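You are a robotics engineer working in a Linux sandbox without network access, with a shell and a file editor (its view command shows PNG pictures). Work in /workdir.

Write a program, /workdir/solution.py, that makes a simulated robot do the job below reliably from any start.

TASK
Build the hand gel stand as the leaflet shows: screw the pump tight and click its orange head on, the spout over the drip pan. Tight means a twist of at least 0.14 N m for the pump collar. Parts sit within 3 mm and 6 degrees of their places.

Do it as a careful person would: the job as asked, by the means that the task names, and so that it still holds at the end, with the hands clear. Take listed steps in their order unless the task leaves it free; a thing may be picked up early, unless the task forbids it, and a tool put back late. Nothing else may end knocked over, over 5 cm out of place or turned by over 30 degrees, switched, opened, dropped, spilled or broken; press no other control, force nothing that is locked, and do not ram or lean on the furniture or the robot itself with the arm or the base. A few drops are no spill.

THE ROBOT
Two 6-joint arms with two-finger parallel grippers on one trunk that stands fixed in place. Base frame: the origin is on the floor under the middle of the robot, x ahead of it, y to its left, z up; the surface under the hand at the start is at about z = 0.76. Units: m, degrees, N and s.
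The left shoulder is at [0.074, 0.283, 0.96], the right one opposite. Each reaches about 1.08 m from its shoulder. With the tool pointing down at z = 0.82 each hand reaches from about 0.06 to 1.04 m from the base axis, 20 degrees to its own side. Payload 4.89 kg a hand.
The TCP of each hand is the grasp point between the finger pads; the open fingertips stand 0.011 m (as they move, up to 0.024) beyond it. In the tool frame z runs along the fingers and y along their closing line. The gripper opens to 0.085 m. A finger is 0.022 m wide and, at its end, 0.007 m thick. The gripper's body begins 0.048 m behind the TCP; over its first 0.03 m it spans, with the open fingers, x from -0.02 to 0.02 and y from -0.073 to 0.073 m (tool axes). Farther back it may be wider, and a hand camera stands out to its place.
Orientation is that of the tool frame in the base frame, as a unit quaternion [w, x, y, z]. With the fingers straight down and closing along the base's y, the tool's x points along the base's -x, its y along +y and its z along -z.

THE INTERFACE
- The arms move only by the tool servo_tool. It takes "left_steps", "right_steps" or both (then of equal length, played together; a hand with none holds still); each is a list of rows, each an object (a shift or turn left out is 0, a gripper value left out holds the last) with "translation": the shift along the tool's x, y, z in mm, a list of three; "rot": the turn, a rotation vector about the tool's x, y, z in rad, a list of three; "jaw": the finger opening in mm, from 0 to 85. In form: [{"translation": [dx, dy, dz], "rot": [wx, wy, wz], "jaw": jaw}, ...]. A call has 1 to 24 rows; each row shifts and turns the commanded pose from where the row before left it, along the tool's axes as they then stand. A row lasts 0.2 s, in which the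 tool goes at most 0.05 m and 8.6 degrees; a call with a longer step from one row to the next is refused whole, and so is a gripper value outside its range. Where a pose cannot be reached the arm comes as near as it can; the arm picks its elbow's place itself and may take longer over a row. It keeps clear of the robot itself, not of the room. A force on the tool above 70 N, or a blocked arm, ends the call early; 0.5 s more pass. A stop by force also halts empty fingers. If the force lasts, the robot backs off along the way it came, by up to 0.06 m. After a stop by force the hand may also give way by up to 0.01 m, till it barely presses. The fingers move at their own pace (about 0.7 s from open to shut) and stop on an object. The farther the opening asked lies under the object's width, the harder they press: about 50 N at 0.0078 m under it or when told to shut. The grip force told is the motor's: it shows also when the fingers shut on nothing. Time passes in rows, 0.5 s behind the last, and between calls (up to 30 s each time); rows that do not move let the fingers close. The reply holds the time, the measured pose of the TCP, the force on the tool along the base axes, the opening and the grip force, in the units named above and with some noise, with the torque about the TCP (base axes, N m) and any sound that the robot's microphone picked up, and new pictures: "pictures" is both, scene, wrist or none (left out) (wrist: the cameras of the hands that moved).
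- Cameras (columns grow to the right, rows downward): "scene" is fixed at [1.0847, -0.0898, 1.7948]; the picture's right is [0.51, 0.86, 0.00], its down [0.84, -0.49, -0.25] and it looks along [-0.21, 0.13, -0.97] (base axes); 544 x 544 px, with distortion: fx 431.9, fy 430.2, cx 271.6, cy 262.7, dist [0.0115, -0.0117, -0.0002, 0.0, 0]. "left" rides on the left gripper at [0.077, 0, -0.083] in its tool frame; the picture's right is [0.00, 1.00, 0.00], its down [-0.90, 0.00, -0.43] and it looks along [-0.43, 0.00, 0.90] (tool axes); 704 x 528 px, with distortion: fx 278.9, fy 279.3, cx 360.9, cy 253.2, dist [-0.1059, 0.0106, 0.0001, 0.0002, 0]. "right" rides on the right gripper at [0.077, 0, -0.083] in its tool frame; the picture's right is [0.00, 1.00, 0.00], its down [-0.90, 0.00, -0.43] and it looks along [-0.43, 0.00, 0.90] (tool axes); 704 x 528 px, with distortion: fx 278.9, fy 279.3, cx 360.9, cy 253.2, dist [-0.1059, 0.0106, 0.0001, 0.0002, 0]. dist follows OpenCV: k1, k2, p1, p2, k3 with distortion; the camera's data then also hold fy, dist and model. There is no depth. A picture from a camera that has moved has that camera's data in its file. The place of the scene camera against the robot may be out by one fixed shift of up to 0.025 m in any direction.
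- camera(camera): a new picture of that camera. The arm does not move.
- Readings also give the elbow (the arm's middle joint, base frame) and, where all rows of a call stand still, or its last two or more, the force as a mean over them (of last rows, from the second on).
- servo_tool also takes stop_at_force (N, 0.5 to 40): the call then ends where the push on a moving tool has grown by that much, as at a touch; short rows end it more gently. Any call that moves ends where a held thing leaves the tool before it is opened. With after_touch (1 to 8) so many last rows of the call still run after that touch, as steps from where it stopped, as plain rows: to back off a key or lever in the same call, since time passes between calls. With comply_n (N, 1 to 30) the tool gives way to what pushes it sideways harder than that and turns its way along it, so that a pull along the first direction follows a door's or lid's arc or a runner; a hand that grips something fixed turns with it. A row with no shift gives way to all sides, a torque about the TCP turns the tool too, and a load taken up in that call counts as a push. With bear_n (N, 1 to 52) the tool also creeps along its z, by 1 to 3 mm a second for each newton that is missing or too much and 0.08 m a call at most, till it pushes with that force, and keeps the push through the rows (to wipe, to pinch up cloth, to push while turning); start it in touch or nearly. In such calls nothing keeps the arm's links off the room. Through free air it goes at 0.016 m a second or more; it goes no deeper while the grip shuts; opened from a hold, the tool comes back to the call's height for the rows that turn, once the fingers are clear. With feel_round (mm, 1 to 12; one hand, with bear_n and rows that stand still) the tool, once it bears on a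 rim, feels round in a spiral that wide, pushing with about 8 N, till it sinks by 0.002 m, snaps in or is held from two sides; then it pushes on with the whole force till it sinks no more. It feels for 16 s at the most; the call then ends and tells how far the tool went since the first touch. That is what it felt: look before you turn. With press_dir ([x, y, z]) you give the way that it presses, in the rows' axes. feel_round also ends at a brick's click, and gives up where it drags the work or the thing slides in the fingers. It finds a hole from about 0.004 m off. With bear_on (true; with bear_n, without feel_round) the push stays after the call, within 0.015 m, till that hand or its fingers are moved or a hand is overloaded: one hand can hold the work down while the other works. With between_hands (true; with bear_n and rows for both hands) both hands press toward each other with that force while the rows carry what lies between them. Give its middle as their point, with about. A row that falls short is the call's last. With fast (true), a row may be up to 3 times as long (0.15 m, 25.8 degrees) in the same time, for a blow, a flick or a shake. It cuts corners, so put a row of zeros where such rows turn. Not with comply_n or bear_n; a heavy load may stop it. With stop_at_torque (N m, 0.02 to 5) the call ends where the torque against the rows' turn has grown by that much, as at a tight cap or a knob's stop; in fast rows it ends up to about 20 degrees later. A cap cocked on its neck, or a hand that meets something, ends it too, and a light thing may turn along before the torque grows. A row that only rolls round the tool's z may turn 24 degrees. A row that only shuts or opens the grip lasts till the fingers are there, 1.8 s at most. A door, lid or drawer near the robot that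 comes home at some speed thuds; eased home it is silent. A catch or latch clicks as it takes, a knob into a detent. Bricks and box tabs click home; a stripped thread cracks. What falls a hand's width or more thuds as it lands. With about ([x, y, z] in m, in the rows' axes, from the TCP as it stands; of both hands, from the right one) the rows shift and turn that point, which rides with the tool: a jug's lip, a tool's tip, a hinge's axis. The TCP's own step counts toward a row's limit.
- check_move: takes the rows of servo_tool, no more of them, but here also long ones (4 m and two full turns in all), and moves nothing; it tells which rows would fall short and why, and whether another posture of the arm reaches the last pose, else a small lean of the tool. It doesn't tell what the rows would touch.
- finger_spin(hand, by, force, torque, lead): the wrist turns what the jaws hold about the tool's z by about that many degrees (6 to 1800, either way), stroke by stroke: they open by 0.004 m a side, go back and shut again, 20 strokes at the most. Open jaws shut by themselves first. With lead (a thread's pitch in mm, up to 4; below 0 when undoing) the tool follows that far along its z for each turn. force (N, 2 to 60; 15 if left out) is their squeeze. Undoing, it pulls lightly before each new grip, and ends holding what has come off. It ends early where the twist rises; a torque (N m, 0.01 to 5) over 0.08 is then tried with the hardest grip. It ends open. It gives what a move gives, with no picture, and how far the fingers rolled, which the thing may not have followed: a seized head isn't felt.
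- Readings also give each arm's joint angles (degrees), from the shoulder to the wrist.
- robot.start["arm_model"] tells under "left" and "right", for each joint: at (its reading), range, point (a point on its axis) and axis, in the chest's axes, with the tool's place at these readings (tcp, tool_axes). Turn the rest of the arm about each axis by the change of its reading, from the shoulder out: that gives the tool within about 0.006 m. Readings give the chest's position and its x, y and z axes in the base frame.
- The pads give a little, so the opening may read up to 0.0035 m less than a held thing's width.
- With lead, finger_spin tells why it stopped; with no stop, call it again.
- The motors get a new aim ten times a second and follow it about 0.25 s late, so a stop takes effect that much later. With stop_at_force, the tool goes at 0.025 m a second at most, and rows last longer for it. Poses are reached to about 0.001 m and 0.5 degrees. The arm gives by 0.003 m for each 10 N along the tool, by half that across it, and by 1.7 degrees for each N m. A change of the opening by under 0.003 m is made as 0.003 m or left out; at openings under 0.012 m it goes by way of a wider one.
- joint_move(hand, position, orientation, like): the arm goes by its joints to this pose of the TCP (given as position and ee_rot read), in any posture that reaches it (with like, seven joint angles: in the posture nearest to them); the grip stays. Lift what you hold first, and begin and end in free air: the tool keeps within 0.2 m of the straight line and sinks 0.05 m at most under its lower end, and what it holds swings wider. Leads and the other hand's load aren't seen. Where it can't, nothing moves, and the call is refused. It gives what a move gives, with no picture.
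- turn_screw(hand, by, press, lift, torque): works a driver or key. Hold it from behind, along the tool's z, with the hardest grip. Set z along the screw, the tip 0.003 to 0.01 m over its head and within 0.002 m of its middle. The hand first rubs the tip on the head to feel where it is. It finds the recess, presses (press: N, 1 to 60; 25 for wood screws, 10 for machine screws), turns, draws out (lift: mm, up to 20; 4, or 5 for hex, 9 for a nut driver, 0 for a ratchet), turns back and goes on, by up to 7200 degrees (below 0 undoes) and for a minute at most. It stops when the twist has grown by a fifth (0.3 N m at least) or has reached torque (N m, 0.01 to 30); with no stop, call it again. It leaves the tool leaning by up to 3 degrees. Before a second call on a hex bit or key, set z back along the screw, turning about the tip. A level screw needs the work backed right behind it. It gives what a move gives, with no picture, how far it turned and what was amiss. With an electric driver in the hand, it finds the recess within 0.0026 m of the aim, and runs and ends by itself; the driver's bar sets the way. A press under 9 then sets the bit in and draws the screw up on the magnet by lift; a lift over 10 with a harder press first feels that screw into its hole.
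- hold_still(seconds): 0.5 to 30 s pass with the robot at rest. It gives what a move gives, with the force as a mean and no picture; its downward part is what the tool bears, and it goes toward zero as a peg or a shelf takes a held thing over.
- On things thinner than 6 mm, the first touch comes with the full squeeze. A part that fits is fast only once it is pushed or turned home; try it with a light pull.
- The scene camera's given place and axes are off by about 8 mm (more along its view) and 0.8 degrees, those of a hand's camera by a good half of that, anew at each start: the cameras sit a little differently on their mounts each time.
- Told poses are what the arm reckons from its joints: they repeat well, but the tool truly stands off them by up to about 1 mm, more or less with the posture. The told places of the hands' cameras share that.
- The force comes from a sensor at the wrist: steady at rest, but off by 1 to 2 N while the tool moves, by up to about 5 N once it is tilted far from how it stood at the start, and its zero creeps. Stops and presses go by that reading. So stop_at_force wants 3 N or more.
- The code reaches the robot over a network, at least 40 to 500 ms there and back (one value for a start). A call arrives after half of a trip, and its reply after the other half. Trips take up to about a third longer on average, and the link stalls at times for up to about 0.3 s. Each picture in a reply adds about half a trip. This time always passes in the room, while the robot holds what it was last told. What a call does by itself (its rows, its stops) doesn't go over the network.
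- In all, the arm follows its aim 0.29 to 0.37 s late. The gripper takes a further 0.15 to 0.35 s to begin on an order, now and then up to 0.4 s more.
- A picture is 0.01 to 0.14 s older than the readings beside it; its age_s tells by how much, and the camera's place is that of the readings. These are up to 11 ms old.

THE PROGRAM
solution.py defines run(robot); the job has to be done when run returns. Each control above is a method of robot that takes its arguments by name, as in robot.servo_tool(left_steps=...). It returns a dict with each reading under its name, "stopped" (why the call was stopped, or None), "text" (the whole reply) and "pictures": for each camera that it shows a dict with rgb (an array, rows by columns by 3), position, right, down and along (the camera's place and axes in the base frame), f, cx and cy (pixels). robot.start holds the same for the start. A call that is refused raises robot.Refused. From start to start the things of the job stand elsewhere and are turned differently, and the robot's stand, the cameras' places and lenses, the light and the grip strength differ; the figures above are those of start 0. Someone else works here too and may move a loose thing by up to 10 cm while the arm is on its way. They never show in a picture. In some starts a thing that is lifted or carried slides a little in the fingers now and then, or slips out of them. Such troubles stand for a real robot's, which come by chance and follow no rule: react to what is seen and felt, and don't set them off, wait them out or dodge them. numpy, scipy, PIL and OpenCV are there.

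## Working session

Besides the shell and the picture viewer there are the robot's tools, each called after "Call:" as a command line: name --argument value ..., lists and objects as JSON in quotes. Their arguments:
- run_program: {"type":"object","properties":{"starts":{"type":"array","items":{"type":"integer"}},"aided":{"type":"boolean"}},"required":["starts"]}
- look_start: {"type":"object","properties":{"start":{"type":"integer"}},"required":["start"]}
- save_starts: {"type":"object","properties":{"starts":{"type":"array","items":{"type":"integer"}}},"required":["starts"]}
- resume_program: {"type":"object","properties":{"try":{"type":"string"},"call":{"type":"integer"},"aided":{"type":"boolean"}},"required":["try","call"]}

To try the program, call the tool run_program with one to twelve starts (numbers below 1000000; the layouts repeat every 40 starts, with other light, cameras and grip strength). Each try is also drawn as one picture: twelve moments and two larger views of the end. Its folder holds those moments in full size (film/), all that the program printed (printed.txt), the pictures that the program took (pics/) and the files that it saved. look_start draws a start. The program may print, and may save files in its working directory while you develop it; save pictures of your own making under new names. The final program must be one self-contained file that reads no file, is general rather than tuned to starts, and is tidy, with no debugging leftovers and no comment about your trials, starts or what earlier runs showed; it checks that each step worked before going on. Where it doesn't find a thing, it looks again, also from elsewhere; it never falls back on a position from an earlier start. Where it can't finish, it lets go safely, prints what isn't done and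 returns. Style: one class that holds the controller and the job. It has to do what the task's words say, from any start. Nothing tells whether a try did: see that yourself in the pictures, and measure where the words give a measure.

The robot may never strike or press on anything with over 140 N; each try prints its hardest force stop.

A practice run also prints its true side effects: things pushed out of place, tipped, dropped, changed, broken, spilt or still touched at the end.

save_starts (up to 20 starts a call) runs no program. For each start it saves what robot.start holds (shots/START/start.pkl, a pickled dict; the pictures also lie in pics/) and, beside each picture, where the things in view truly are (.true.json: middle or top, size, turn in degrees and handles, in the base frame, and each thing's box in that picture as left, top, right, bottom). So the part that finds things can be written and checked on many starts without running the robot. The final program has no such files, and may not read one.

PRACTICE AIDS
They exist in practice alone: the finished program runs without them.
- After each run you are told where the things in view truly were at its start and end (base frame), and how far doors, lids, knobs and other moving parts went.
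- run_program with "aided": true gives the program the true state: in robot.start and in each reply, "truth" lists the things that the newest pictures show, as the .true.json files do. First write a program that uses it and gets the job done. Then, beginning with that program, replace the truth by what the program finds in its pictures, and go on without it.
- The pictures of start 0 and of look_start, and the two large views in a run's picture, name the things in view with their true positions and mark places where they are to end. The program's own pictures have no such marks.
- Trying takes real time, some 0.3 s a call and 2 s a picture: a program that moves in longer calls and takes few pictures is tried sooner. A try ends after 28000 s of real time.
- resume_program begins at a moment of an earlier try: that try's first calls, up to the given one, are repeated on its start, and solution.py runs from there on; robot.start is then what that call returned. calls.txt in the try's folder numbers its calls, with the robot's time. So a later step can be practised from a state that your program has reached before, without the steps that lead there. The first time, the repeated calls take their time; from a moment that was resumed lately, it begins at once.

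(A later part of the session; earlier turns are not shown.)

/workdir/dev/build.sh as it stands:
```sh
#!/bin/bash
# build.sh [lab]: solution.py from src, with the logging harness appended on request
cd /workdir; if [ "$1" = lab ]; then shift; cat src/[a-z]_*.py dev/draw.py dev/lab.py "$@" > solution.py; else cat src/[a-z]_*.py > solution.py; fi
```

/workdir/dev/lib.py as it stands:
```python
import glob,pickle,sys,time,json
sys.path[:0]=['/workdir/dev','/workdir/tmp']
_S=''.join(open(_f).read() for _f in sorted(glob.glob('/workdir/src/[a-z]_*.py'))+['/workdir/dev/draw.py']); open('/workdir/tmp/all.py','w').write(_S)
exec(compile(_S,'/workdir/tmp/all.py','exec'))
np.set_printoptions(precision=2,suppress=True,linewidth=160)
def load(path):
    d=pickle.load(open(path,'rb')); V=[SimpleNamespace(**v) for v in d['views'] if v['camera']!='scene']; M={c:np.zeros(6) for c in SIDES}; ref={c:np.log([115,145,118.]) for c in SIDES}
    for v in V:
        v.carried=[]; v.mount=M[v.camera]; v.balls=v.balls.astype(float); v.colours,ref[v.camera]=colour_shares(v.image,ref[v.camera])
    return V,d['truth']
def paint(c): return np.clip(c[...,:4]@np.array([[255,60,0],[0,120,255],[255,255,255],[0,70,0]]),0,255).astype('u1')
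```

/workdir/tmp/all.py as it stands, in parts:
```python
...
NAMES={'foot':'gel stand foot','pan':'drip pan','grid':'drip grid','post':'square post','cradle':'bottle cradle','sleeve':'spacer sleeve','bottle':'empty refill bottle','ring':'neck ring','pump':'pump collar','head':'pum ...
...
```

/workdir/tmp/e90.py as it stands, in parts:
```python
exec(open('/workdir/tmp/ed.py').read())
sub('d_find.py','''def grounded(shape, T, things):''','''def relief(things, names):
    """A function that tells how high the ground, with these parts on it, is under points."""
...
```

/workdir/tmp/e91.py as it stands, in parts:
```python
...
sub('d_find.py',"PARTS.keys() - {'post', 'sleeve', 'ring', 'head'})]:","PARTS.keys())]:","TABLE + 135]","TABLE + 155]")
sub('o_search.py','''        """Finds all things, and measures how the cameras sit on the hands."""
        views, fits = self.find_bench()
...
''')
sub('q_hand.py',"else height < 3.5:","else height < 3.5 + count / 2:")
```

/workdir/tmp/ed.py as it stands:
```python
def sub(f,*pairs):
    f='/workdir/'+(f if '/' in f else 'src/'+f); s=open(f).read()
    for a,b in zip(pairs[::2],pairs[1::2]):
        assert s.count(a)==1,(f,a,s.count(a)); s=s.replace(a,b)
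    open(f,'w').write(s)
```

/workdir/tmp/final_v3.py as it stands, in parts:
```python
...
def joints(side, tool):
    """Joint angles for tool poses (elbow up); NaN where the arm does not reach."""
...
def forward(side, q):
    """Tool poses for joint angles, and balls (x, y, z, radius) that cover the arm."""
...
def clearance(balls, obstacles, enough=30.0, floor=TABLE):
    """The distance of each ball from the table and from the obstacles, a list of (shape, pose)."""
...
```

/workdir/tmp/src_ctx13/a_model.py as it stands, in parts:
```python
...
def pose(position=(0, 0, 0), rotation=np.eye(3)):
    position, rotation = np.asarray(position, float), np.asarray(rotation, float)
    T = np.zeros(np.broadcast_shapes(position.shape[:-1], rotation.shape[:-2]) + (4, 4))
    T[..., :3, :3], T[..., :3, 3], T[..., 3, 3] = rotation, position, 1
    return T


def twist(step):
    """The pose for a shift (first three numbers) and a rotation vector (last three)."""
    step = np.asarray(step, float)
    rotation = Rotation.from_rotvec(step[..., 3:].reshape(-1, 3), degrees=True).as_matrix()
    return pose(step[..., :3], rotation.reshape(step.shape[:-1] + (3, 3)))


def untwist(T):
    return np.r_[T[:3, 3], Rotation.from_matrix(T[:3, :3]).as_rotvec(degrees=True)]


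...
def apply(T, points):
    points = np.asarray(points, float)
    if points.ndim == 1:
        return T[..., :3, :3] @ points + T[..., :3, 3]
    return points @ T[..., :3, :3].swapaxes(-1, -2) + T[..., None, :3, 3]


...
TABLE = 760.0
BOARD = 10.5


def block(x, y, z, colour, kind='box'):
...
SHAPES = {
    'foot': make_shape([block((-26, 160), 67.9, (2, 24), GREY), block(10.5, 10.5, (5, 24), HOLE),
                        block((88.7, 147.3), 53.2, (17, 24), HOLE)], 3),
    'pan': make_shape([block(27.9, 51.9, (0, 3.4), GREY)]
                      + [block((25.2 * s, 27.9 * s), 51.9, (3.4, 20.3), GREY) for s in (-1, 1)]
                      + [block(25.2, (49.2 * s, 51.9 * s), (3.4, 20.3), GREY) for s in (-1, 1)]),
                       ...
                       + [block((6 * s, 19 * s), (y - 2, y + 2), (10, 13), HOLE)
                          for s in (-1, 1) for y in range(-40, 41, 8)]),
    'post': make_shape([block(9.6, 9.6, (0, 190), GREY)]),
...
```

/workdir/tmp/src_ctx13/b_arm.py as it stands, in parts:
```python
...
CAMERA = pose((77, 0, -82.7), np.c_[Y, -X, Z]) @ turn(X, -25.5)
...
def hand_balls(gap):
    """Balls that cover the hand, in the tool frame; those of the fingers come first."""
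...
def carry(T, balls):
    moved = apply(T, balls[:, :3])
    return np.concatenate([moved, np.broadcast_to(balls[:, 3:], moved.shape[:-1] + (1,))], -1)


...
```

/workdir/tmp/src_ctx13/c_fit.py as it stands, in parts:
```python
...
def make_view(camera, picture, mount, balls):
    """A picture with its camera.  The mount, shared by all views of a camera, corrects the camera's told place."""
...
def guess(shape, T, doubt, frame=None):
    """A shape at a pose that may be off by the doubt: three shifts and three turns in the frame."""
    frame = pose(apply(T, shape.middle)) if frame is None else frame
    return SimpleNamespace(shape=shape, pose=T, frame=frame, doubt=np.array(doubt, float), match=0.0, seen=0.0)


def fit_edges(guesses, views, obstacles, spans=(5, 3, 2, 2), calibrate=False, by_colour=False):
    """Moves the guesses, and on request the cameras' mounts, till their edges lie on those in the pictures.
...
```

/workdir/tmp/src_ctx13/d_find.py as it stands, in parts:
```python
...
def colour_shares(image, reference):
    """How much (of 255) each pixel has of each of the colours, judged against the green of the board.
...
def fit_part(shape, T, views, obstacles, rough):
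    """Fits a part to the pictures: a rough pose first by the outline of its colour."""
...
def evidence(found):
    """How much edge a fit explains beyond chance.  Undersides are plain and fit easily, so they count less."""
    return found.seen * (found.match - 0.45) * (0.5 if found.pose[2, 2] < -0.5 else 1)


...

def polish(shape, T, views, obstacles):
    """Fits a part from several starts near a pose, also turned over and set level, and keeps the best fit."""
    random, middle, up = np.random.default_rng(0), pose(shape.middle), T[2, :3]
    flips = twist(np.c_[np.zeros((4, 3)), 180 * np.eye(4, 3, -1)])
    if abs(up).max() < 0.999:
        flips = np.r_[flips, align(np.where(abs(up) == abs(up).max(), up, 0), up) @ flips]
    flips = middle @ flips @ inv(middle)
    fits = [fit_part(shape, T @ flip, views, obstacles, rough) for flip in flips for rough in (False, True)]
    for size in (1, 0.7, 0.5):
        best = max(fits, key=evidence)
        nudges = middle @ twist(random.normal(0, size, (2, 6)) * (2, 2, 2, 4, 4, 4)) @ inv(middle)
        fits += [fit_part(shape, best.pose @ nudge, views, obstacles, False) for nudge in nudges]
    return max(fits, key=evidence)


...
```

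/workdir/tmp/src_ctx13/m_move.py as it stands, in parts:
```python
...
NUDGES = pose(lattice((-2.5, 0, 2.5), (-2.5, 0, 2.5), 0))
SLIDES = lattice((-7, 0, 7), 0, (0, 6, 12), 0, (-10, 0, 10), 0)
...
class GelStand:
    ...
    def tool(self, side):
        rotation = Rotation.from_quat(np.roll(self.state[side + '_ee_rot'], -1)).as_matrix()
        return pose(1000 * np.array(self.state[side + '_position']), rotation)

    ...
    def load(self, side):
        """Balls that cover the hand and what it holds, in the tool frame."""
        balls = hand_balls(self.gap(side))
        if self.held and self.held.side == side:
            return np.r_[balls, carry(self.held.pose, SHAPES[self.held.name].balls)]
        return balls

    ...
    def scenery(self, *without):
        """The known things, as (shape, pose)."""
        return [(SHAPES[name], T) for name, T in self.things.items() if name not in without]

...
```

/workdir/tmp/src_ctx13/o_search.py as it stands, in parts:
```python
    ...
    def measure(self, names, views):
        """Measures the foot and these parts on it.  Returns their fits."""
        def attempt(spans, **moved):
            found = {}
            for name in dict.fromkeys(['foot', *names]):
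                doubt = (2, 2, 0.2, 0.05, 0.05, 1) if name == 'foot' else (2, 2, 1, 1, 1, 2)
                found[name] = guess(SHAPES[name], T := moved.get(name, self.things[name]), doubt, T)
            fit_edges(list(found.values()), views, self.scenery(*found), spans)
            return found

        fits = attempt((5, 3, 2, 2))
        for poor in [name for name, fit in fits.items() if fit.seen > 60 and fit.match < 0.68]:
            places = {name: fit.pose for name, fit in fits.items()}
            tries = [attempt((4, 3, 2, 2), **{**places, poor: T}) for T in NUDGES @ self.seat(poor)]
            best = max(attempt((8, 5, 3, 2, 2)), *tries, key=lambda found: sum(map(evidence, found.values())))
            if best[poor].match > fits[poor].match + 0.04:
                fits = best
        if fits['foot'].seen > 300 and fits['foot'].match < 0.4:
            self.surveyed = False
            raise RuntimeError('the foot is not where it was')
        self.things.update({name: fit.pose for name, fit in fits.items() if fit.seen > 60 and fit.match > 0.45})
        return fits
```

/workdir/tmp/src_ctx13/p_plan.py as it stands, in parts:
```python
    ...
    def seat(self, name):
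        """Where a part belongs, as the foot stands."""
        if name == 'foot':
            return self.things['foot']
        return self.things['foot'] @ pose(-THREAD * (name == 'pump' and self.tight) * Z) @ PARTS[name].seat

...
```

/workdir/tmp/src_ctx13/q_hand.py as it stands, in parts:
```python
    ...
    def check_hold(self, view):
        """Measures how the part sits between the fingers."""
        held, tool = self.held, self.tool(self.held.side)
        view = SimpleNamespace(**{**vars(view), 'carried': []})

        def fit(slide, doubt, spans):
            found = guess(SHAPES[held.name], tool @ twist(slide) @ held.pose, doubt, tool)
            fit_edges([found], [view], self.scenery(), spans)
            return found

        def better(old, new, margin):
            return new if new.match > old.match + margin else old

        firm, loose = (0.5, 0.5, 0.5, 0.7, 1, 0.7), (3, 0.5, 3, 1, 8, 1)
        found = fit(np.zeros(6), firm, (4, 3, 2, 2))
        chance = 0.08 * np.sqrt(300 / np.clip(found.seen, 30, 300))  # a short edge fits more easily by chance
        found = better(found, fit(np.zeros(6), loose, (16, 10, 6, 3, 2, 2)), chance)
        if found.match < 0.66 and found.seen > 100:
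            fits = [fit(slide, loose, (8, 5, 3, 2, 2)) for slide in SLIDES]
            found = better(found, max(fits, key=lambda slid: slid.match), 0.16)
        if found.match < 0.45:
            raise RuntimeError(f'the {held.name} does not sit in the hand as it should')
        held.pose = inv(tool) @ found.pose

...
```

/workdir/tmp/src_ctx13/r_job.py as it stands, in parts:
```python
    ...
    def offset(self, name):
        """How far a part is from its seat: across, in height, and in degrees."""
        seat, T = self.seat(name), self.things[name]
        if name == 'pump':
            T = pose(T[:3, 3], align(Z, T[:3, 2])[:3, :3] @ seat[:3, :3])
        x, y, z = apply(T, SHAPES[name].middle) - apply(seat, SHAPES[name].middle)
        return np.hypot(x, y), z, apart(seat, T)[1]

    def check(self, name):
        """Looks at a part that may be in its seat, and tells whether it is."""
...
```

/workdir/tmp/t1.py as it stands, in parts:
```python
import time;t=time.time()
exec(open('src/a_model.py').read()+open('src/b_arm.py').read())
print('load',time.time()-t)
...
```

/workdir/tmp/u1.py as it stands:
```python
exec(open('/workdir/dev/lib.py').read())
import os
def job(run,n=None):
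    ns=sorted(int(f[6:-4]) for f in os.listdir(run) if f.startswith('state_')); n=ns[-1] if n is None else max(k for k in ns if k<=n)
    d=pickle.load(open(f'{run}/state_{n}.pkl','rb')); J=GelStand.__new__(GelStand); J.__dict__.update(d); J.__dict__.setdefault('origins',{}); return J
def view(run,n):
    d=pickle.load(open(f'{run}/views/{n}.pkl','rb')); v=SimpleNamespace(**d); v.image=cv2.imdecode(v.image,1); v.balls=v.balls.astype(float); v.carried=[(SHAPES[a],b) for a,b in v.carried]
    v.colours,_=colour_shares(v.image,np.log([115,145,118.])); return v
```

Call:
run_program --starts '[421]' --aided true

```text
start 421: the program ran to its end; ended at 1749 s after 686 calls; force stops 0; side effects: none; picture: runs/060_start421/film.png
truly, at the start (base frame, m): drip pan middle [0.774, -0.248, 0.781], turned 8.0 degrees; drip grid middle [0.582, -0.467, 0.78], turned 82.0 degrees; square post middle [0.645, -0.28, 0.866], turned 90.0 degrees; bottle cradle middle [0.927, -0.234, 0.775], turned -179.0 degrees; spacer sleeve middle [0.715, -0.327, 0.799], turned 111.0 degrees; empty refill bottle middle [0.75, 0.02, 0.826], turned 94.0 degrees; neck ring middle [0.794, 0.141, 0.781], turned -79.0 degrees; hand gel sign middle [0.544, 0.027, 0.792], turned -94.0 degrees; pump collar middle [0.678, -0.008, 0.788], turned -35.0 degrees; pump head middle [0.932, -0.049, 0.769], turned -177.0 degrees; wet wipe pack middle [0.742, -0.612, 0.785], turned 176.0 degrees; wet wipe pack middle [0.758, -0.715, 0.876], turned 93.0 degrees; wet wipe pack middle [0.848, -0.659, 0.836], turned 173.0 degrees; kitchen scale middle [0.71, 0.35, 0.769], turned 90.0 degrees; wet wipe pack middle [0.637, -0.768, 0.834], turned 2.0 degrees; gel stand leaflet middle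 [0.417, -0.157, 0.893], turned 86.0 degrees
truly, at the end (base frame, m): drip pan middle [0.809, -0.13, 0.798], turned 90.0 degrees; drip grid middle [0.808, -0.13, 0.806], turned -90.0 degrees; square post middle [0.69, -0.13, 0.871], turned 90.0 degrees; bottle cradle middle [0.725, -0.13, 0.81], turned 89.0 degrees; spacer sleeve middle [0.69, -0.13, 0.853], turned 180.0 degrees; empty refill bottle middle [0.746, -0.13, 0.85], turned -1.0 degrees; neck ring middle [0.723, -0.13, 0.891], turned 91.0 degrees; hand gel sign middle [0.69, -0.13, 0.989], turned -90.0 degrees; pump collar middle [0.746, -0.13, 0.871], turned -96.0 degrees; pump head middle [0.764, -0.13, 0.93], turned 90.0 degrees
truly, parts that move: kitchen scale tare button slides from 0 (shut) to 2 (open) mm: -0 at the start, -0 to -0 on the way, -0 at the end
At the pump: the fingers met something.
At the pump: the pump has been moved.
At the head: the head is not in the hand.
At the head: the head is not in the hand.
All parts of the stand are fitted.
```

```bash
cd /workdir; cp tmp/final_v3.py solution.py; diff <(cat src/[a-z]_*.py) tmp/final_v3.py && echo "src == final_v3"; ls dev/resume.txt 2>&1; grep -n "grid" runs/060_start421/log.txt | cut -c1-190 | head -12; echo; sed -n '/MARK pump/,/MARK screw/p' runs/060_start421/log.txt | cut -c1-170 | head -24; grep -h "head" runs/060_start421/log.txt | grep "TROUBLE\|LOSE\|FOUND\|leg\|locate" | cut -c1-170
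```

```text
src == final_v3
ls: cannot access 'dev/resume.txt': No such file or directory
18:[87 234] MARK grid
19:[91 244]   locate grid right 0.73/2235 [ 582.7 -464.2  765.8] moved 0.7 tilt 7.3 err[0.8 0.9 0. ]
20:[94 253]   leg grid right final w 4.0 cost 10 tilt 7>0 last 0.68/1011 all 0.72 [-0.2  0.2 -0.2  0.3  0.8 -0.2]
21:[99 264]   hold grid gap 4.7/39 | 0.73/680 [-0.1  0.1 -0.1 -0.4  0.1  0.1] | 0.73/682 [-0.1  0.1 -0.2 -0.5  0.   0. ] err[ 0.5 -0.   0.1]
22:[104 274]   hold grid gap 4.7/39 | 0.47/678 [ 0.2 -0.   0.1 -0.1 -0.1  0.2] | 0.72/708 [-0.7 -0.1  4.5  0.6 -0.2  0.1] err[ 0.1 -0.   0.2]
24:[106 276]   hold grid gap 4.7/39 | 0.71/703 [-0.  -0.1  0.2 -0.2 -0.5 -0. ] | 0.66/703 [-0.2 -0.1  0.1  0.5 -0.2  0.6] err[ 0.8  0.6 -0.2]
26:[112 292]   lower grid aside [0. 0.] h 1.2 off [-0.6  0.7] F [ 0.3 -0.3  0.9] stop
27:[114 296] MARK grid
28:[118 303]   measure 2 | foot 0.86/609 [ 0.2  0.2 -0.1] err[0.6 0.9 0.7] | grid 0.71/1914 [ 0.1 -0.4 -0.1  0.2  0.6  0.2] err[-0.1  0.5  0.4]
29:[118 303] CHECK grid True [ 0.5 -0.1  0.7]
195:[686 1748] END cpu 215 rss 369 ['pan', 'grid', 'post', 'cradle', 'sleeve', 'bottle', 'ring', 'pump', 'head', 'sign']

[310 758] MARK pump
[314 773]   locate pump right 0.82/533 [667.4 -23.3 787.5] moved 0.4 tilt 90.1 err[ 0.5  0.6 -0.5]
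[317 784]   leg pump right STAGE [ 788.  -338.4  787.5] up [1. 0. 0.] w 10.0 cost 28 tilt 4>0 last 0.76/240 all 0.80 [-0.2 -0.  -0.1 -0.1 -0.2 -0. ]
[320 792] TROUBLE the fingers met something ['install', 'pick', 'reach', 'reach']
[320 792] MARK pump
[329 820]   locate pump left 0.79/525 [667.9 -24.2 787.5] moved 1.1 tilt 90.4 err[ 1.1 -0.2 -0.3]
[333 834]   leg pump left STAGE [807.1  60.1 787.7] up [1. 0. 0.] w 5.0 cost 38 tilt 46>45 last 0.84/265 all 0.81 [-0.1 -0.1 -0.  -0.   0.1 -0. ]
[338 844]   hold pump gap 5.3/38 | 0.74/219 [-0.6 -0.2 -0.2  0.2  0.4 -0.1] | 0.76/216 [-1.5 -0.2  0.5  0.3  1.1  0. ] err[ 0.4 -0.1  0.6]
[340 848]   hold pump gap 5.3/38 | 0.66/217 [-0.3 -0.1  0.1  0.   0.6  0. ] | 0.63/219 [-2.6 -0.3  5.1  0.2  2.3  0.3] err[0.7 1.  1. ]
[344 859] MARK pump
[352 880]   locate pump right 0.69/547 [802.3  60.8 787.5] moved 4.8 tilt 89.9 err[ 0.1  1.3 -0.5]
[355 888] LOSE pump [802.3  60.8 787.5] err[70.1 77.3 -0.5]
[355 888]   recognise pump False 0.26
[355 888]   identify 1 [632.1 -89.7] [972.1 250.3] 0.68 lost [] 1 s
[355 888] FOUND pump [712.5   5.7 787.7] err[-0.2  0.9 -0.3]
[355 888] TROUBLE the pump has been moved ['install', 'pick']
[355 888] MARK pump
[359 903]   locate pump right 0.79/530 [713.1   5.8 787.5] moved 0.6 tilt 90.0 err[ 0.4  1.  -0.5]
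[362 914]   leg pump right STAGE [ 788.  -338.4  787.5] up [1. 0. 0.] w 33.8 cost 33 tilt 5>0 last 0.92/175 all 0.82 [-0.   0.  -0.   0.   0.1  0. ]
[367 924]   hold pump gap 33.5/20 | 0.72/266 [-0.1  0.4  0.1 -0.3  1.4  0.1] | 0.75/258 [-1.8  0.4  1.5 -0.6  2.4 -0. ] err[0.  1.2 1.1]
[370 932]   hold pump gap 33.5/19 | 0.67/290 [-0.2  0.1 -0.1 -0.1 -0.3 -0.1] | 0.74/281 [-2.   0.1  0.9 -0.2  2.4 -0.2] err[0.3 0.7 1.6]
[374 942] MARK pump
[378 951]   locate pump right 0.81/527 [ 787.5 -340.9  787.4] moved 2.5 tilt 89.6 err[ 0.9  1.3 -0.7]
[382 961]   leg pump right final w 33.8 cost 26 tilt 30>60 last 0.82/246 all 0.81 [-0.  -0.  -0.  -0.3 -0.1 -0. ]
[482 1242]   locate head right 0.79/408 [933.1 -66.2 760.2] moved 0.6 tilt 0.9 err[0.3 0.4 0.4]
[486 1254]   leg head right STAGE [ 795.  -350.9  770.6] up [0. 0. 1.] w 28.4 cost 25 tilt 30>30 last 0.85/185 all 0.81 [-0.   0.  -0.2 -0.4  0.1  0. ]
[490 1264] TROUBLE the head is not in the hand ['install', 'pick', 'line', 'follow']
[490 1264] LOSE head [933.3 -66.9 804.3] err[ 16.4 -23.2  42.4]
[513 1321] FOUND head [933.8 -38.3 773.1] err[ 1.   0.8 -0.3]
[522 1354]   locate head left 0.66/454 [934.1 -38.4 773.1] moved 0.3 tilt 86.6 err[ 1.2  0.6 -0.4]
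[525 1368]   leg head left STAGE [812.9  60.7 783.8] up [-0.2 -1.   0.1] w 18.4 cost 48 tilt 33>35 last 0.57/208 all 0.63 [-0.   0.   0.1  0.5  0.   0. ]
[544 1414]   locate head right 0.82/425 [814.3  61.6 783.5] moved 1.5 tilt 84.8 err[ 1.3  0.4 -0.8]
[547 1423]   leg head right STAGE [ 674.2 -432.2  770.5] up [0. 0. 1.] w 63.6 cost 39 tilt 40>45 last 0.73/206 all 0.78 [-0.  -0.1  0.1  0.3  0.1  0. ]
[554 1441] TROUBLE the head is not in the hand ['install', 'put_down', 'travel', 'follow']
[554 1441] LOSE head [ 673.2 -431.1  817.4] err[28.4  4.5 46.6]
[576 1499] FOUND head [ 663.1 -411.8  770.7] err[ 1.4  0.5 -0.1]
[580 1511]   locate head right 0.81/409 [ 662.7 -411.2  770.8] moved 0.6 tilt 0.8 err[ 1.   1.  -0.1]
[584 1519]   leg head right final w 28.4 cost 23 tilt 1>0 last 0.75/200 all 0.79 [ 0.   0.  -0.3  0.1  0.  -0. ]
```

```bash
cd /workdir; sed -n 1,31p src/c_fit.py; cat runs/059_start421/pics/137_right.json; cat > tmp/u9.py <<'EOF'
# views from a clean run's pics: pic(run,'137_right',mounts,gap)
exec(open('/workdir/tmp/u1.py').read())
def pic(run,f,mounts,gap):
    d=json.load(open(f'{run}/pics/{f}.json')); d['rgb']=cv2.imread(f'{run}/pics/{f}.png')[...,::-1].copy(); side=f.split('_')[1]
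    v=make_view(side,d,mounts[side],np.zeros((1,4))); v.tool=v.told@inv(CAMERA); v.balls=carry(v.tool,hand_balls(gap)); v.carried=[]
    v.colours,_=colour_shares(v.image,np.log([115,145,118.])); return v
EOF
cat > tmp/t41.py <<'EOF'
exec(open('/workdir/tmp/u9.py').read())
J=job('runs/060_start421',87); R='runs/059_start421'
v0=view('runs/060_start421',99); G=v0.held['pose']; J.things.pop('grid'); J.state={}
def fit(v,G,slide,doubt,spans):
    f=guess(SHAPES['grid'],v.tool@twist(slide)@G,doubt,v.tool); fit_edges([f],[v],J.scenery(),spans); return f
firm,loose=(0.5,0.5,0.5,0.7,1,0.7),(3,0.5,3,1,8,1)
for f in ('128_right','132_right','134_right','137_right'):
    v=pic(R,f,J.mounts,4.7); print(f)
    show=lambda t,g:print('  ',t,'%.2f/%d'%(g.match,g.seen),untwist(inv(v.tool)@g.pose@inv(G)))
    show('firm',fit(v,G,np.zeros(6),firm,(4,3,2,2))); show('loose',fit(v,G,np.zeros(6),loose,(16,10,6,3,2,2)))
    for g in sorted([fit(v,G,s,loose,(8,5,3,2,2)) for s in SLIDES],key=lambda g:-g.match)[:27:4]: show('slides',g)
EOF
python tmp/t41.py
```

```text
# ---------------------------------------------------------------------------------------------------- pictures
def make_view(camera, picture, mount, balls):
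    """A picture with its camera.  The mount, shared by all views of a camera, corrects the camera's told place."""
    u, _, v = np.linalg.svd(np.c_[picture['right'], picture['down'], picture['along']])
    return SimpleNamespace(camera=camera, image=np.array(picture['rgb'], np.uint8), mount=mount, balls=balls,
                           told=pose(1000 * np.array(picture['position']), u @ v), lens=picture['dist'],
                           focus=np.array([picture['f'], picture['fy']]),
                           middle=np.array([picture['cx'], picture['cy']]), colours=None, carried=[])


def eye_of(view):
    return view.told @ twist(view.mount)


def project(view, points):
    """Pixels of points in the camera's frame."""
    flat = points[..., :2] / np.maximum(points[..., 2:], 1)
    square = np.minimum(flat[..., :1] ** 2 + flat[..., 1:] ** 2, 4)
    return flat * (1 + view.lens[0] * square + view.lens[1] * square ** 2) * view.focus + view.middle


def sample(image, pixels, blend=cv2.INTER_LINEAR):
    flat = np.asarray(pixels, np.float32).reshape(-1, 2)
    padded = np.zeros((len(flat) // 512 + 1, 512, 2), np.float32)
    padded.reshape(-1, 2)[:len(flat)] = flat
    values = cv2.remap(image, padded, None, blend, borderMode=cv2.BORDER_REPLICATE)
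    return values.reshape(-1, image.shape[2])[:len(flat)].reshape(pixels.shape[:-1] + (-1,)).astype(np.float32)


{"position": [0.8074, -0.213, 0.9575], "right": [-0.9999, 0.0107, -0.0011], "down": [0.0093, 0.9085, 0.4179], "along": [0.0055, 0.4179, -0.9085], "f": 278.9, "cx": 360.9, "cy": 253.2, "fy": 279.3, "dist": [-0.1059, 0.0106, 0.0001, 0.0002, 0], "model": "radial", "age_s": 0.038}128_right
   firm 0.71/677 [-0.43 -0.08 -0.3  -0.24  0.09  0.11]
   loose 0.72/666 [-0.68 -0.11 -0.47 -0.35  0.45  0.13]
   slides 0.71/666 [-0.69 -0.1  -0.47 -0.31  0.47  0.14]
   slides 0.58/657 [-1.93 -0.52  4.97  0.34 -5.55  0.34]
   slides 0.47/676 [-4.11 -0.01  2.69  0.06  6.2   0.24]
   slides 0.40/673 [ 5.75  0.06 -1.45  0.08 -6.58 -0.1 ]
   slides 0.39/734 [-0.25 -0.41  5.16  0.55  1.31  0.36]
   slides 0.34/858 [ 6.29 -0.17 13.5   0.36  0.92  0.15]
   slides 0.33/842 [ 7.63  0.08  0.56 -0.12  8.66 -0.17]
132_right
   firm 0.39/691 [ 0.01 -0.06  0.06  0.15 -0.03  0.1 ]
   loose 0.42/675 [-0.43  0.14  5.32 -0.58 -5.67 -0.76]
   slides 0.73/730 [-0.44 -0.01  9.37  0.11  0.31  0.05]
   slides 0.62/828 [ 7.05 -0.05 10.72 -0.04 -0.43  0.02]
   slides 0.51/761 [-1.16 -0.12  8.6  -0.08  7.23  0.35]
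   slides 0.49/662 [-8.02  0.    9.45  0.25  4.64  0.14]
   slides 0.46/569 [-7.67  0.36  3.44 -0.59 -5.07 -0.74]
   slides 0.42/615 [ -0.21  -0.04   5.72   0.16 -10.04  -0.18]
   slides 0.39/929 [ 7.08 -0.15 12.53  0.31  8.93  1.17]
134_right
   firm 0.39/694 [-0.03 -0.19  0.08  0.12  0.09  0.11]
   loose 0.41/724 [ 2.11 -0.35 -2.16  0.65  0.67  0.15]
   slides 0.68/629 [-8.53 -0.03 10.14 -0.11 -0.52 -0.15]
   slides 0.52/680 [ 1.18 -0.08  8.99  0.05 -6.23  0.37]
   slides 0.46/599 [-1.67 -0.11  1.5   0.23 -8.62  0.2 ]
   slides 0.45/819 [ 0.17 -0.05 11.86  0.39 10.42  0.13]
   slides 0.44/722 [-7.19  0.   12.42  0.3  10.2   0.36]
   slides 0.42/611 [  0.45  -0.24   4.81   0.25 -11.42   0.49]
   slides 0.40/584 [-7.21 -0.15  0.33  0.22 -0.74  0.08]
137_right
   firm 0.37/684 [-0.02 -0.08  0.09 -0.   -0.37  0.18]
   loose 0.40/710 [ 0.84  0.03 -0.43 -0.26  2.63 -0.51]
   slides 0.69/728 [-0.69 -0.03 10.27  0.01 -0.25  0.09]
   slides 0.67/829 [ 6.72 -0.02 11.16 -0.06 -0.28  0.04]
   slides 0.52/728 [  6.39   0.05  14.58   0.09 -13.41  -0.13]
   slides 0.48/801 [ 4.03 -0.05 10.51  0.08  1.36  0.1 ]
   slides 0.45/658 [-6.67  0.01 10.88  0.14 -0.16  0.05]
   slides 0.43/757 [ 8.36 -0.05 -0.01 -0.22 -3.4  -0.19]
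   slides 0.42/642 [-8.63  0.05  1.69 -0.14 12.46 -0.21]
```

```bash
cd /workdir; cat > tmp/t42.py <<'EOF'
exec(open('/workdir/tmp/u9.py').read())
J=job('runs/060_start421',87); R='runs/059_start421'; J.things.pop('grid'); S=J.seat('grid'); sh=SHAPES['grid']
for fs,gap in ((('164_right','167_right'),17),(('169_right','172_right'),17),(('181_right','183_right'),43),(('190_left','192_left'),85),(('207_right','209_right'),43),(('214_left','217_left'),17),(('233_left','235_left'),17)):
    try: V=[pic(R,f,J.mounts,gap) for f in fs]
    except FileNotFoundError: continue
    show=lambda t,g:print('  ',t,'%.2f/%d ev %.0f'%(g.match,g.seen,evidence(g)),untwist(inv(S)@g.pose))
    print(fs); a=polish(sh,S,V,J.scenery()); show('polish',a)
    for dy in (-8,8): show('  alias %d'%dy,fit_part(sh,a.pose@pose(dy*Y),V,J.scenery(),False))
    b=polish(sh,a.pose,V,J.scenery()); show('again',b)
    show('best',max((fit_part(sh,S@twist((0,y,5,t,0,0)),V,J.scenery(),False) for y in (-8,0,8) for t in (-8,8)),key=evidence))
EOF
python tmp/t42.py
```

```text
('164_right', '167_right')
   polish 0.65/2069 ev 410 [ 1.63 -2.08  3.04 -4.72 -0.45 -0.26]
     alias -8 0.71/2154 ev 563 [  1.33 -10.03   3.65  -4.45   0.    -0.42]
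     alias 8 0.60/2089 ev 308 [ 1.51  5.81  2.32 -4.91 -0.26 -0.32]
   again 0.65/2062 ev 416 [ 1.41 -2.11  2.95 -4.65 -0.21 -0.32]
   best 0.51/2152 ev 133 [ 0.01 -6.69  5.71 -6.75  0.79 -0.08]
('169_right', '172_right')
   polish 0.64/2168 ev 412 [  1.79  -2.24   3.26  -0.67   8.61 179.66]
     alias -8 0.60/2094 ev 307 [  1.52   5.48   2.36  -0.67  10.45 179.49]
     alias 8 0.72/2150 ev 578 [  1.35 -10.07   3.58   0.33   7.09 179.48]
   again 0.64/2203 ev 417 [  1.16  -2.31   3.51   0.66   9.47 179.62]
   best 0.52/2198 ev 159 [-0.06 -6.81  5.09 -8.5   1.08 -0.17]
('181_right', '183_right')
   polish 0.58/2065 ev 259 [ 2.61 -2.76  2.05 -5.13 -5.17 -0.16]
     alias -8 0.61/2143 ev 333 [  2.44 -10.65   2.87  -4.81  -5.4   -0.26]
     alias 8 0.55/2045 ev 195 [ 2.78  5.13  1.34 -5.56 -6.19 -0.47]
   again 0.64/2131 ev 397 [  1.17  -2.15   3.58  -0.38   5.6  179.34]
   best 0.52/2046 ev 143 [ 0.07 -7.21  4.31 -8.63  0.17 -0.42]
('190_left', '192_left')
   polish 0.57/2163 ev 263 [  2.01  -3.62   5.53  -0.37  14.72 178.96]
     alias -8 0.53/2204 ev 176 [  2.     4.42   4.1   -0.15  13.56 178.78]
     alias 8 0.57/2246 ev 274 [  1.91 -11.5    7.22  -1.64  14.38 178.78]
   again 0.66/2150 ev 447 [ 1.96 -2.73  2.84 -4.31  0.01 -0.58]
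   best 0.52/2148 ev 154 [ 0.11  0.83  5.55 -5.97  0.84 -0.19]
('207_right', '209_right')
   polish 0.66/2121 ev 442 [ 1.81 -2.16  2.84 -4.2  -0.18 -0.43]
     alias -8 0.73/2175 ev 612 [  1.52 -10.31   3.3   -4.5    0.15  -0.49]
     alias 8 0.61/2139 ev 334 [ 1.72  5.57  1.98 -4.91  0.08 -0.49]
   again 0.66/2116 ev 450 [ 1.6  -2.23  2.7  -4.37  0.24 -0.55]
   best 0.51/2168 ev 121 [ 0.07 -6.85  5.69 -6.53 -0.01 -0.36]
('214_left', '217_left')
   polish 0.65/2219 ev 450 [ 2.12  0.95  6.69 -3.12 -0.05 -0.35]
     alias -8 0.65/2272 ev 466 [ 1.86 -6.91  7.34 -3.14  0.27 -0.55]
     alias 8 0.58/2291 ev 299 [ 1.96  9.13  6.58 -2.73  0.43 -0.47]
   again 0.65/2215 ev 454 [ 2.13  0.97  6.72 -3.04 -0.05 -0.35]
   best 0.48/2286 ev 69 [ 0.15 -7.32  5.35 -7.23  0.71 -0.33]
('233_left', '235_left')
   polish 0.64/2246 ev 424 [   2.75   -1.41    3.5     1.22   -6.67 -179.69]
     alias -8 0.60/2188 ev 333 [   2.64    6.67    3.03    1.09   -6.   -179.78]
     alias 8 0.75/2202 ev 659 [   2.49   -9.45    3.82    0.29   -6.75 -179.84]
   again 0.64/2231 ev 424 [   2.81   -1.45    3.43    1.33   -6.92 -179.69]
   best 0.38/2229 ev -159 [-0.    0.19  6.37 -5.54  0.35 -0.4 ]
```

```bash
cd /workdir; cat > tmp/e1.py <<'EOF'
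exec(open('/workdir/tmp/ed.py').read())
sub('a_model.py','''BOARD = 10.5
''','''BOARD = 10.5
SLOT = 8
''','''for s in (-1, 1) for y in range(-40, 41, 8)]),''','''for s in (-1, 1) for y in range(-40, 41, SLOT)]),''')
sub('d_find.py','''def polish(shape, T, views, obstacles):''','''def lookalikes(shape, T):
    """Other poses that fit a picture nearly as well.  The grid has them, one slot farther on to each side."""
    return list(T @ pose(np.outer((-SLOT, SLOT), Y))) if shape is SHAPES['grid'] else []


def polish(shape, T, views, obstacles):''','''        best = max(fits, key=evidence)
        nudges = middle @ twist(random.normal(0, size, (2, 6)) * (2, 2, 2, 4, 4, 4)) @ inv(middle)
        fits += [fit_part(shape, best.pose @ nudge, views, obstacles, False) for nudge in nudges]
''','''        best = max(fits, key=evidence).pose
        nudges = middle @ twist(random.normal(0, size, (2, 6)) * (2, 2, 2, 4, 4, 4)) @ inv(middle)
        fits += [fit_part(shape, start, views, obstacles, False) for start in [*best @ nudges, *lookalikes(shape, best)]]
''')
sub('o_search.py','''        for poor in [name for name, fit in fits.items() if fit.seen > 60 and fit.match < 0.68]:
            places = {name: fit.pose for name, fit in fits.items()}
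            tries = [attempt((4, 3, 2, 2), **{**places, poor: T}) for T in NUDGES @ self.seat(poor)]
''','''        for poor in [name for name, fit in fits.items() if fit.seen > 60 and (fit.match < 0.68 or name == 'grid')]:
            places = {name: fit.pose for name, fit in fits.items()}
            starts = [*NUDGES @ self.seat(poor), *lookalikes(SHAPES[poor], places[poor])]
            tries = [attempt((4, 3, 2, 2), **{**places, poor: T}) for T in starts]
''')
sub('q_hand.py','''        view = SimpleNamespace(**{**vars(view), 'carried': []})

        def fit(slide, doubt, spans):
            found = guess(SHAPES[held.name], tool @ twist(slide) @ held.pose, doubt, tool)
''','''        view, before = SimpleNamespace(**{**vars(view), 'carried': []}), tool @ held.pose

        def fit(start, doubt, spans):
            found = guess(SHAPES[held.name], start, doubt, tool)
''','''        found = fit(np.zeros(6), firm, (4, 3, 2, 2))''','''        found = fit(before, firm, (4, 3, 2, 2))''',
'''fit(np.zeros(6), loose, (16, 10, 6, 3, 2, 2))''','''fit(before, loose, (16, 10, 6, 3, 2, 2))''',
'''            fits = [fit(slide, loose, (8, 5, 3, 2, 2)) for slide in SLIDES]
            found = better(found, max(fits, key=lambda slid: slid.match), 0.16)
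''','''            fits = [fit(start, loose, (8, 5, 3, 2, 2)) for start in tool @ twist(SLIDES) @ held.pose]
            found = better(found, max(fits, key=lambda slid: slid.match), 0.16)
        fits = [found] + [fit(start, loose, (4, 3, 2, 2)) for start in lookalikes(found.shape, found.pose)]
        found = max(fits, key=lambda slid: slid.match - norm((slid.pose - before)[:2, 3]) / 150)  # parts slide down
''')
EOF
python tmp/e1.py; awk 'length>120' src/*.py
cat > tmp/t43.py <<'EOF'
exec(open('/workdir/tmp/u9.py').read())
J=job('runs/060_start421',87); R='runs/059_start421'
G=view('runs/060_start421',99).held['pose']; J.things.pop('grid'); S=J.seat('grid'); sh=SHAPES['grid']
for f in ('128_right','132_right','134_right','137_right'):
    v=pic(R,f,J.mounts,4.7); J.tool=lambda side:v.tool; J.held=SimpleNamespace(name='grid',side='right',pose=G)
    J.check_hold(v); print('hold',f,untwist(J.held.pose@inv(G)))
J.held=None; J.working='right'
for fs,gap in ((('164_right','167_right'),17),(('169_right','172_right'),17),(('181_right','183_right'),43),(('190_left','192_left'),85),(('207_right','209_right'),43),(('214_left','217_left'),17),(('233_left','235_left'),17),(('282_right',),17)):
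    V=[pic(R,f,J.mounts,gap) for f in fs]; J.things.pop('grid',None)
    g=polish(sh,S,V,J.scenery()); out=[]
    J.inspect=lambda *a:V
    for start in (S,S@twist((1.6,-2.1,2.5,-4.6,0,0))):
        J.things['grid']=start; ok=J.check('grid'); out.append((bool(ok),np.array(J.offset('grid')).round(1).tolist()))
    print(fs[0],'polish %.2f'%g.match,untwist(inv(S)@g.pose)[:3],'check',out)
EOF
python tmp/t43.py
```

```text
        fits += [fit_part(shape, start, views, obstacles, False) for start in [*best @ nudges, *lookalikes(shape, best)]]
hold 128_right [-0.43 -0.08 -0.3  -0.24  0.09  0.11]
hold 132_right [-0.44 -0.01  9.37  0.11  0.31  0.05]
hold 134_right [-0.98 -0.04 10.19 -0.27  0.48 -0.15]
hold 137_right [-0.69 -0.03 10.27  0.01 -0.25  0.09]
164_right polish 0.71 [ 1.34 -9.98  3.71] check [(False, [8.9, 3.8, 4.4]), (False, [9.0, 3.6, 5.0])]
169_right polish 0.73 [ 1.9  -9.94  3.52] check [(False, [9.5, 3.6, 3.9]), (False, [9.4, 3.3, 4.6])]
181_right polish 0.72 [  1.15 -10.28   3.67] check [(False, [9.6, 3.8, 4.6]), (False, [9.5, 3.3, 4.5])]
190_left polish 0.61 [  1.62 -11.     6.19] check [(False, [10.3, 3.1, 5.0]), (False, [9.1, 3.3, 5.0])]
207_right polish 0.73 [  1.54 -10.26   3.36] check [(False, [9.2, 3.4, 4.5]), (False, [9.1, 3.4, 4.9])]
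214_left polish 0.71 [  1.92 -10.88   3.76] check [(False, [9.0, 3.8, 4.6]), (False, [9.1, 3.5, 5.0])]
233_left polish 0.75 [ 2.75 -9.4   3.99] check [(False, [7.3, 4.2, 4.6]), (False, [7.2, 4.5, 4.6])]
282_right polish 0.75 [0.12 0.19 0.25] check [(True, [1.0, 0.3, 0.6]), (True, [1.3, 1.6, 4.7])]
```

```bash
cd /workdir; cat > tmp/e1.py <<'EOF'
exec(open('/workdir/tmp/ed.py').read())
sub('d_find.py','''        fits += [fit_part(shape, start, views, obstacles, False) for start in [*best @ nudges, *lookalikes(shape, best)]]
''','''        starts = [*best @ nudges, *lookalikes(shape, best)]
        fits += [fit_part(shape, start, views, obstacles, False) for start in starts]
''')
EOF
python tmp/e1.py; awk 'length>120' src/*.py
cat > tmp/t44.py <<'EOF'
exec(open('/workdir/tmp/u1.py').read())
real=lookalikes; errs=[]
for run in sorted(glob.glob('runs/05[348]_start*')):
    J=job(run)
    for n in sorted(int(f[:-4]) for f in os.listdir(run+'/views')):
        d=pickle.load(open(f'{run}/views/{n}.pkl','rb'))
        if not d['held'] or d['held']['name']!='grid' or NAMES['grid'] not in d['truth']: continue
        v=view(run,n); J.things=v.things; J.tool=lambda s:v.tool; e=[]
        for lookalikes in (lambda a,b:[],real):
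            J.held=SimpleNamespace(**v.held)
            try: J.check_hold(v); e.append(norm(apply(v.tool@J.held.pose,SHAPES['grid'].middle)-1000*np.array(v.truth[NAMES['grid']]['centre'])))
            except RuntimeError: e.append(-1)
        errs.append(e)
        if abs(e[0]-e[1])>0.3 or e[1]>3: print(run,n,np.round(e,1))
errs=np.array(errs); print(len(errs),'views; median',np.median(errs,0),'max',errs.max(0))
EOF
python tmp/t44.py; awk '$1>=316 && $1<=321' runs/060_start421/moves.txt | cut -c1-200; python tmp/v1.py runs/060_start421 311 318; grep -l "fingers met" runs/05*/printed.txt runs/04[59]*/printed.txt
```

```text
runs/054_start133 105 [3.2 3.2]
runs/054_start134 173 [4.6 4.6]
runs/054_start134 175 [3.9 3.9]
runs/054_start138 117 [6. 6.]
runs/054_start138 119 [5.7 1.7]
154 views; median [0.86 0.86] max [6.02 6.02]
316 784.2 r 16 travel come_in [640.9 -51.4 854.2] gap 22.5/0 F [ 0.6 -1.1 -0.1] M 0.14 0.07 0.01  
318 785.4 r 2 line reach [641.3 -51.3 849.1] gap 22.5/0 F [ 0.8 -1.2 -0.1] M 0.17 0.11 0.00  
319 789.2 r 19 line reach [643.7 -53.  811.7] gap 22.5/0 F [ 0.1 -0.5  0.3] M 0.07 0.03 0.00 stopped in row 16 (right hand): the force on the tool changed by as much as was asked; the commanded pose n
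320 791.5 r 8 line back_out [641.4 -51.4 854. ] gap 22.5/0 F [ 0.5 -1.3 -0.1] M 0.10 0.06 -0.02  
321 801.7 r 24 travel park [ 474.7 -464.3 1210. ] gap 22.5/0 F [ 0.3 -0.8  0.1] M 0.09 0.04 0.01  
runs/059_start421/printed.txt
```

View /workdir/tmp/o.png

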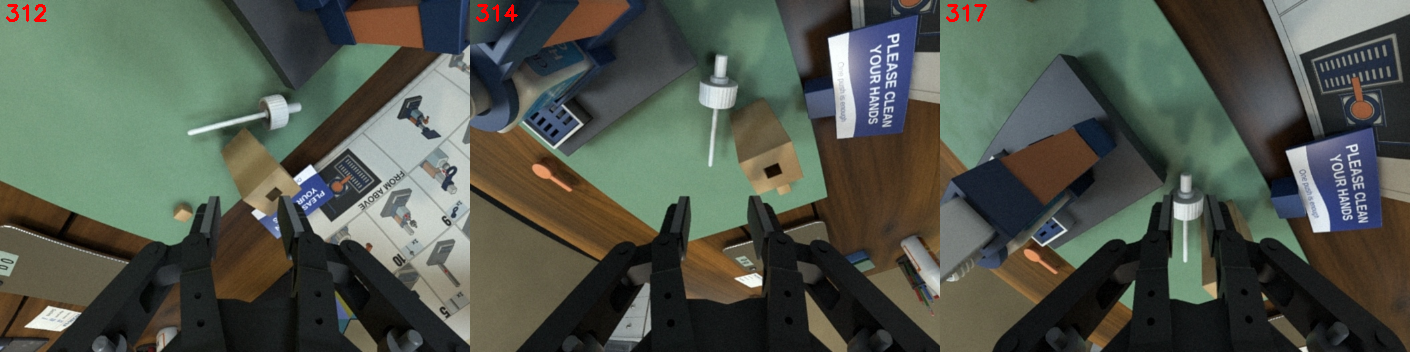

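```bash
cd /workdir; diff <(cat src/[a-z]_*.py) tmp/final_v3.py | grep -c '^[<>]'; cat > tmp/t45.py <<'EOF'
exec(open('/workdir/tmp/u1.py').read())
v=view('runs/060_start421',317); T=v.tool.copy(); T[:3,3]=(643.7,-53,811.7)
for dz in (0,-2,-24):
    t=pose(dz*Z)@T; q=joints('right',t); hand=carry(t,hand_balls(22.5)); arm=forward('right',q)[1]
    out=[]
    for n,P in v.things.items():
        a,b=clearance(hand,[(SHAPES[n],P)],floor=0),clearance(arm,[(SHAPES[n],P)],floor=0)
        if min(a.min(),b.min())<25: out.append((n,'hand %.1f ball %s'%(a.min(),hand_balls(22.5)[a.argmin()].round(0)),'arm %.1f'%b.min()))
    print(dz,*out,sep='\n   ')
EOF
python tmp/t45.py
```

```text
32
0
   ('board', 'hand 12.4 ball [-11.  44. -44.  10.]', 'arm 30.0')
   ('foot', 'hand 2.9 ball [ -7. -15.  20.   4.]', 'arm 30.0')
   ('pump', 'hand 5.0 ball [-10. -12.  23.   1.]', 'arm 30.0')
   ('post', 'hand 17.9 ball [ 11. -58. -66.  10.]', 'arm 30.0')
   ('sleeve', 'hand 13.0 ball [ 11. -58. -66.  10.]', 'arm 30.0')
   ('ring', 'hand 12.3 ball [ 11. -58. -66.  10.]', 'arm 30.0')
-2
   ('board', 'hand 12.4 ball [-11.  44. -44.  10.]', 'arm 30.0')
   ('foot', 'hand 2.9 ball [ -7. -15.  20.   4.]', 'arm 30.0')
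   ('pump', 'hand 4.9 ball [-10. -12.  23.   1.]', 'arm 30.0')
   ('post', 'hand 17.9 ball [ 11. -58. -66.  10.]', 'arm 30.0')
   ('sleeve', 'hand 13.0 ball [ 11. -58. -66.  10.]', 'arm 30.0')
   ('ring', 'hand 12.4 ball [ 11. -58. -66.  10.]', 'arm 30.0')
-24
   ('board', 'hand -7.4 ball [-7. 15. 20.  4.]', 'arm 30.0')
   ('foot', 'hand -1.3 ball [ -5. -18.  -0.   6.]', 'arm 30.0')
   ('pump', 'hand 3.8 ball [ -5. -18.  -0.   6.]', 'arm 30.0')
   ('post', 'hand 18.0 ball [ 11. -58. -66.  10.]', 'arm 30.0')
   ('cradle', 'hand 21.3 ball [ 11. -44. -44.  10.]', 'arm 30.0')
   ('sleeve', 'hand 13.1 ball [ 11. -58. -66.  10.]', 'arm 30.0')
   ('ring', 'hand 19.3 ball [ 11. -45. -90.  12.]', 'arm 30.0')
```

```bash
cd /workdir; dev/build.sh; cp solution.py tmp/final_v4.py; rm -rf tmp/src_ctx13; cp -r src tmp/src_ctx13; python -c "import ast;ast.parse(open('solution.py').read())" && awk 'length>120' solution.py | wc -l; grep -c "^class " solution.py
```

```text
0
1
```

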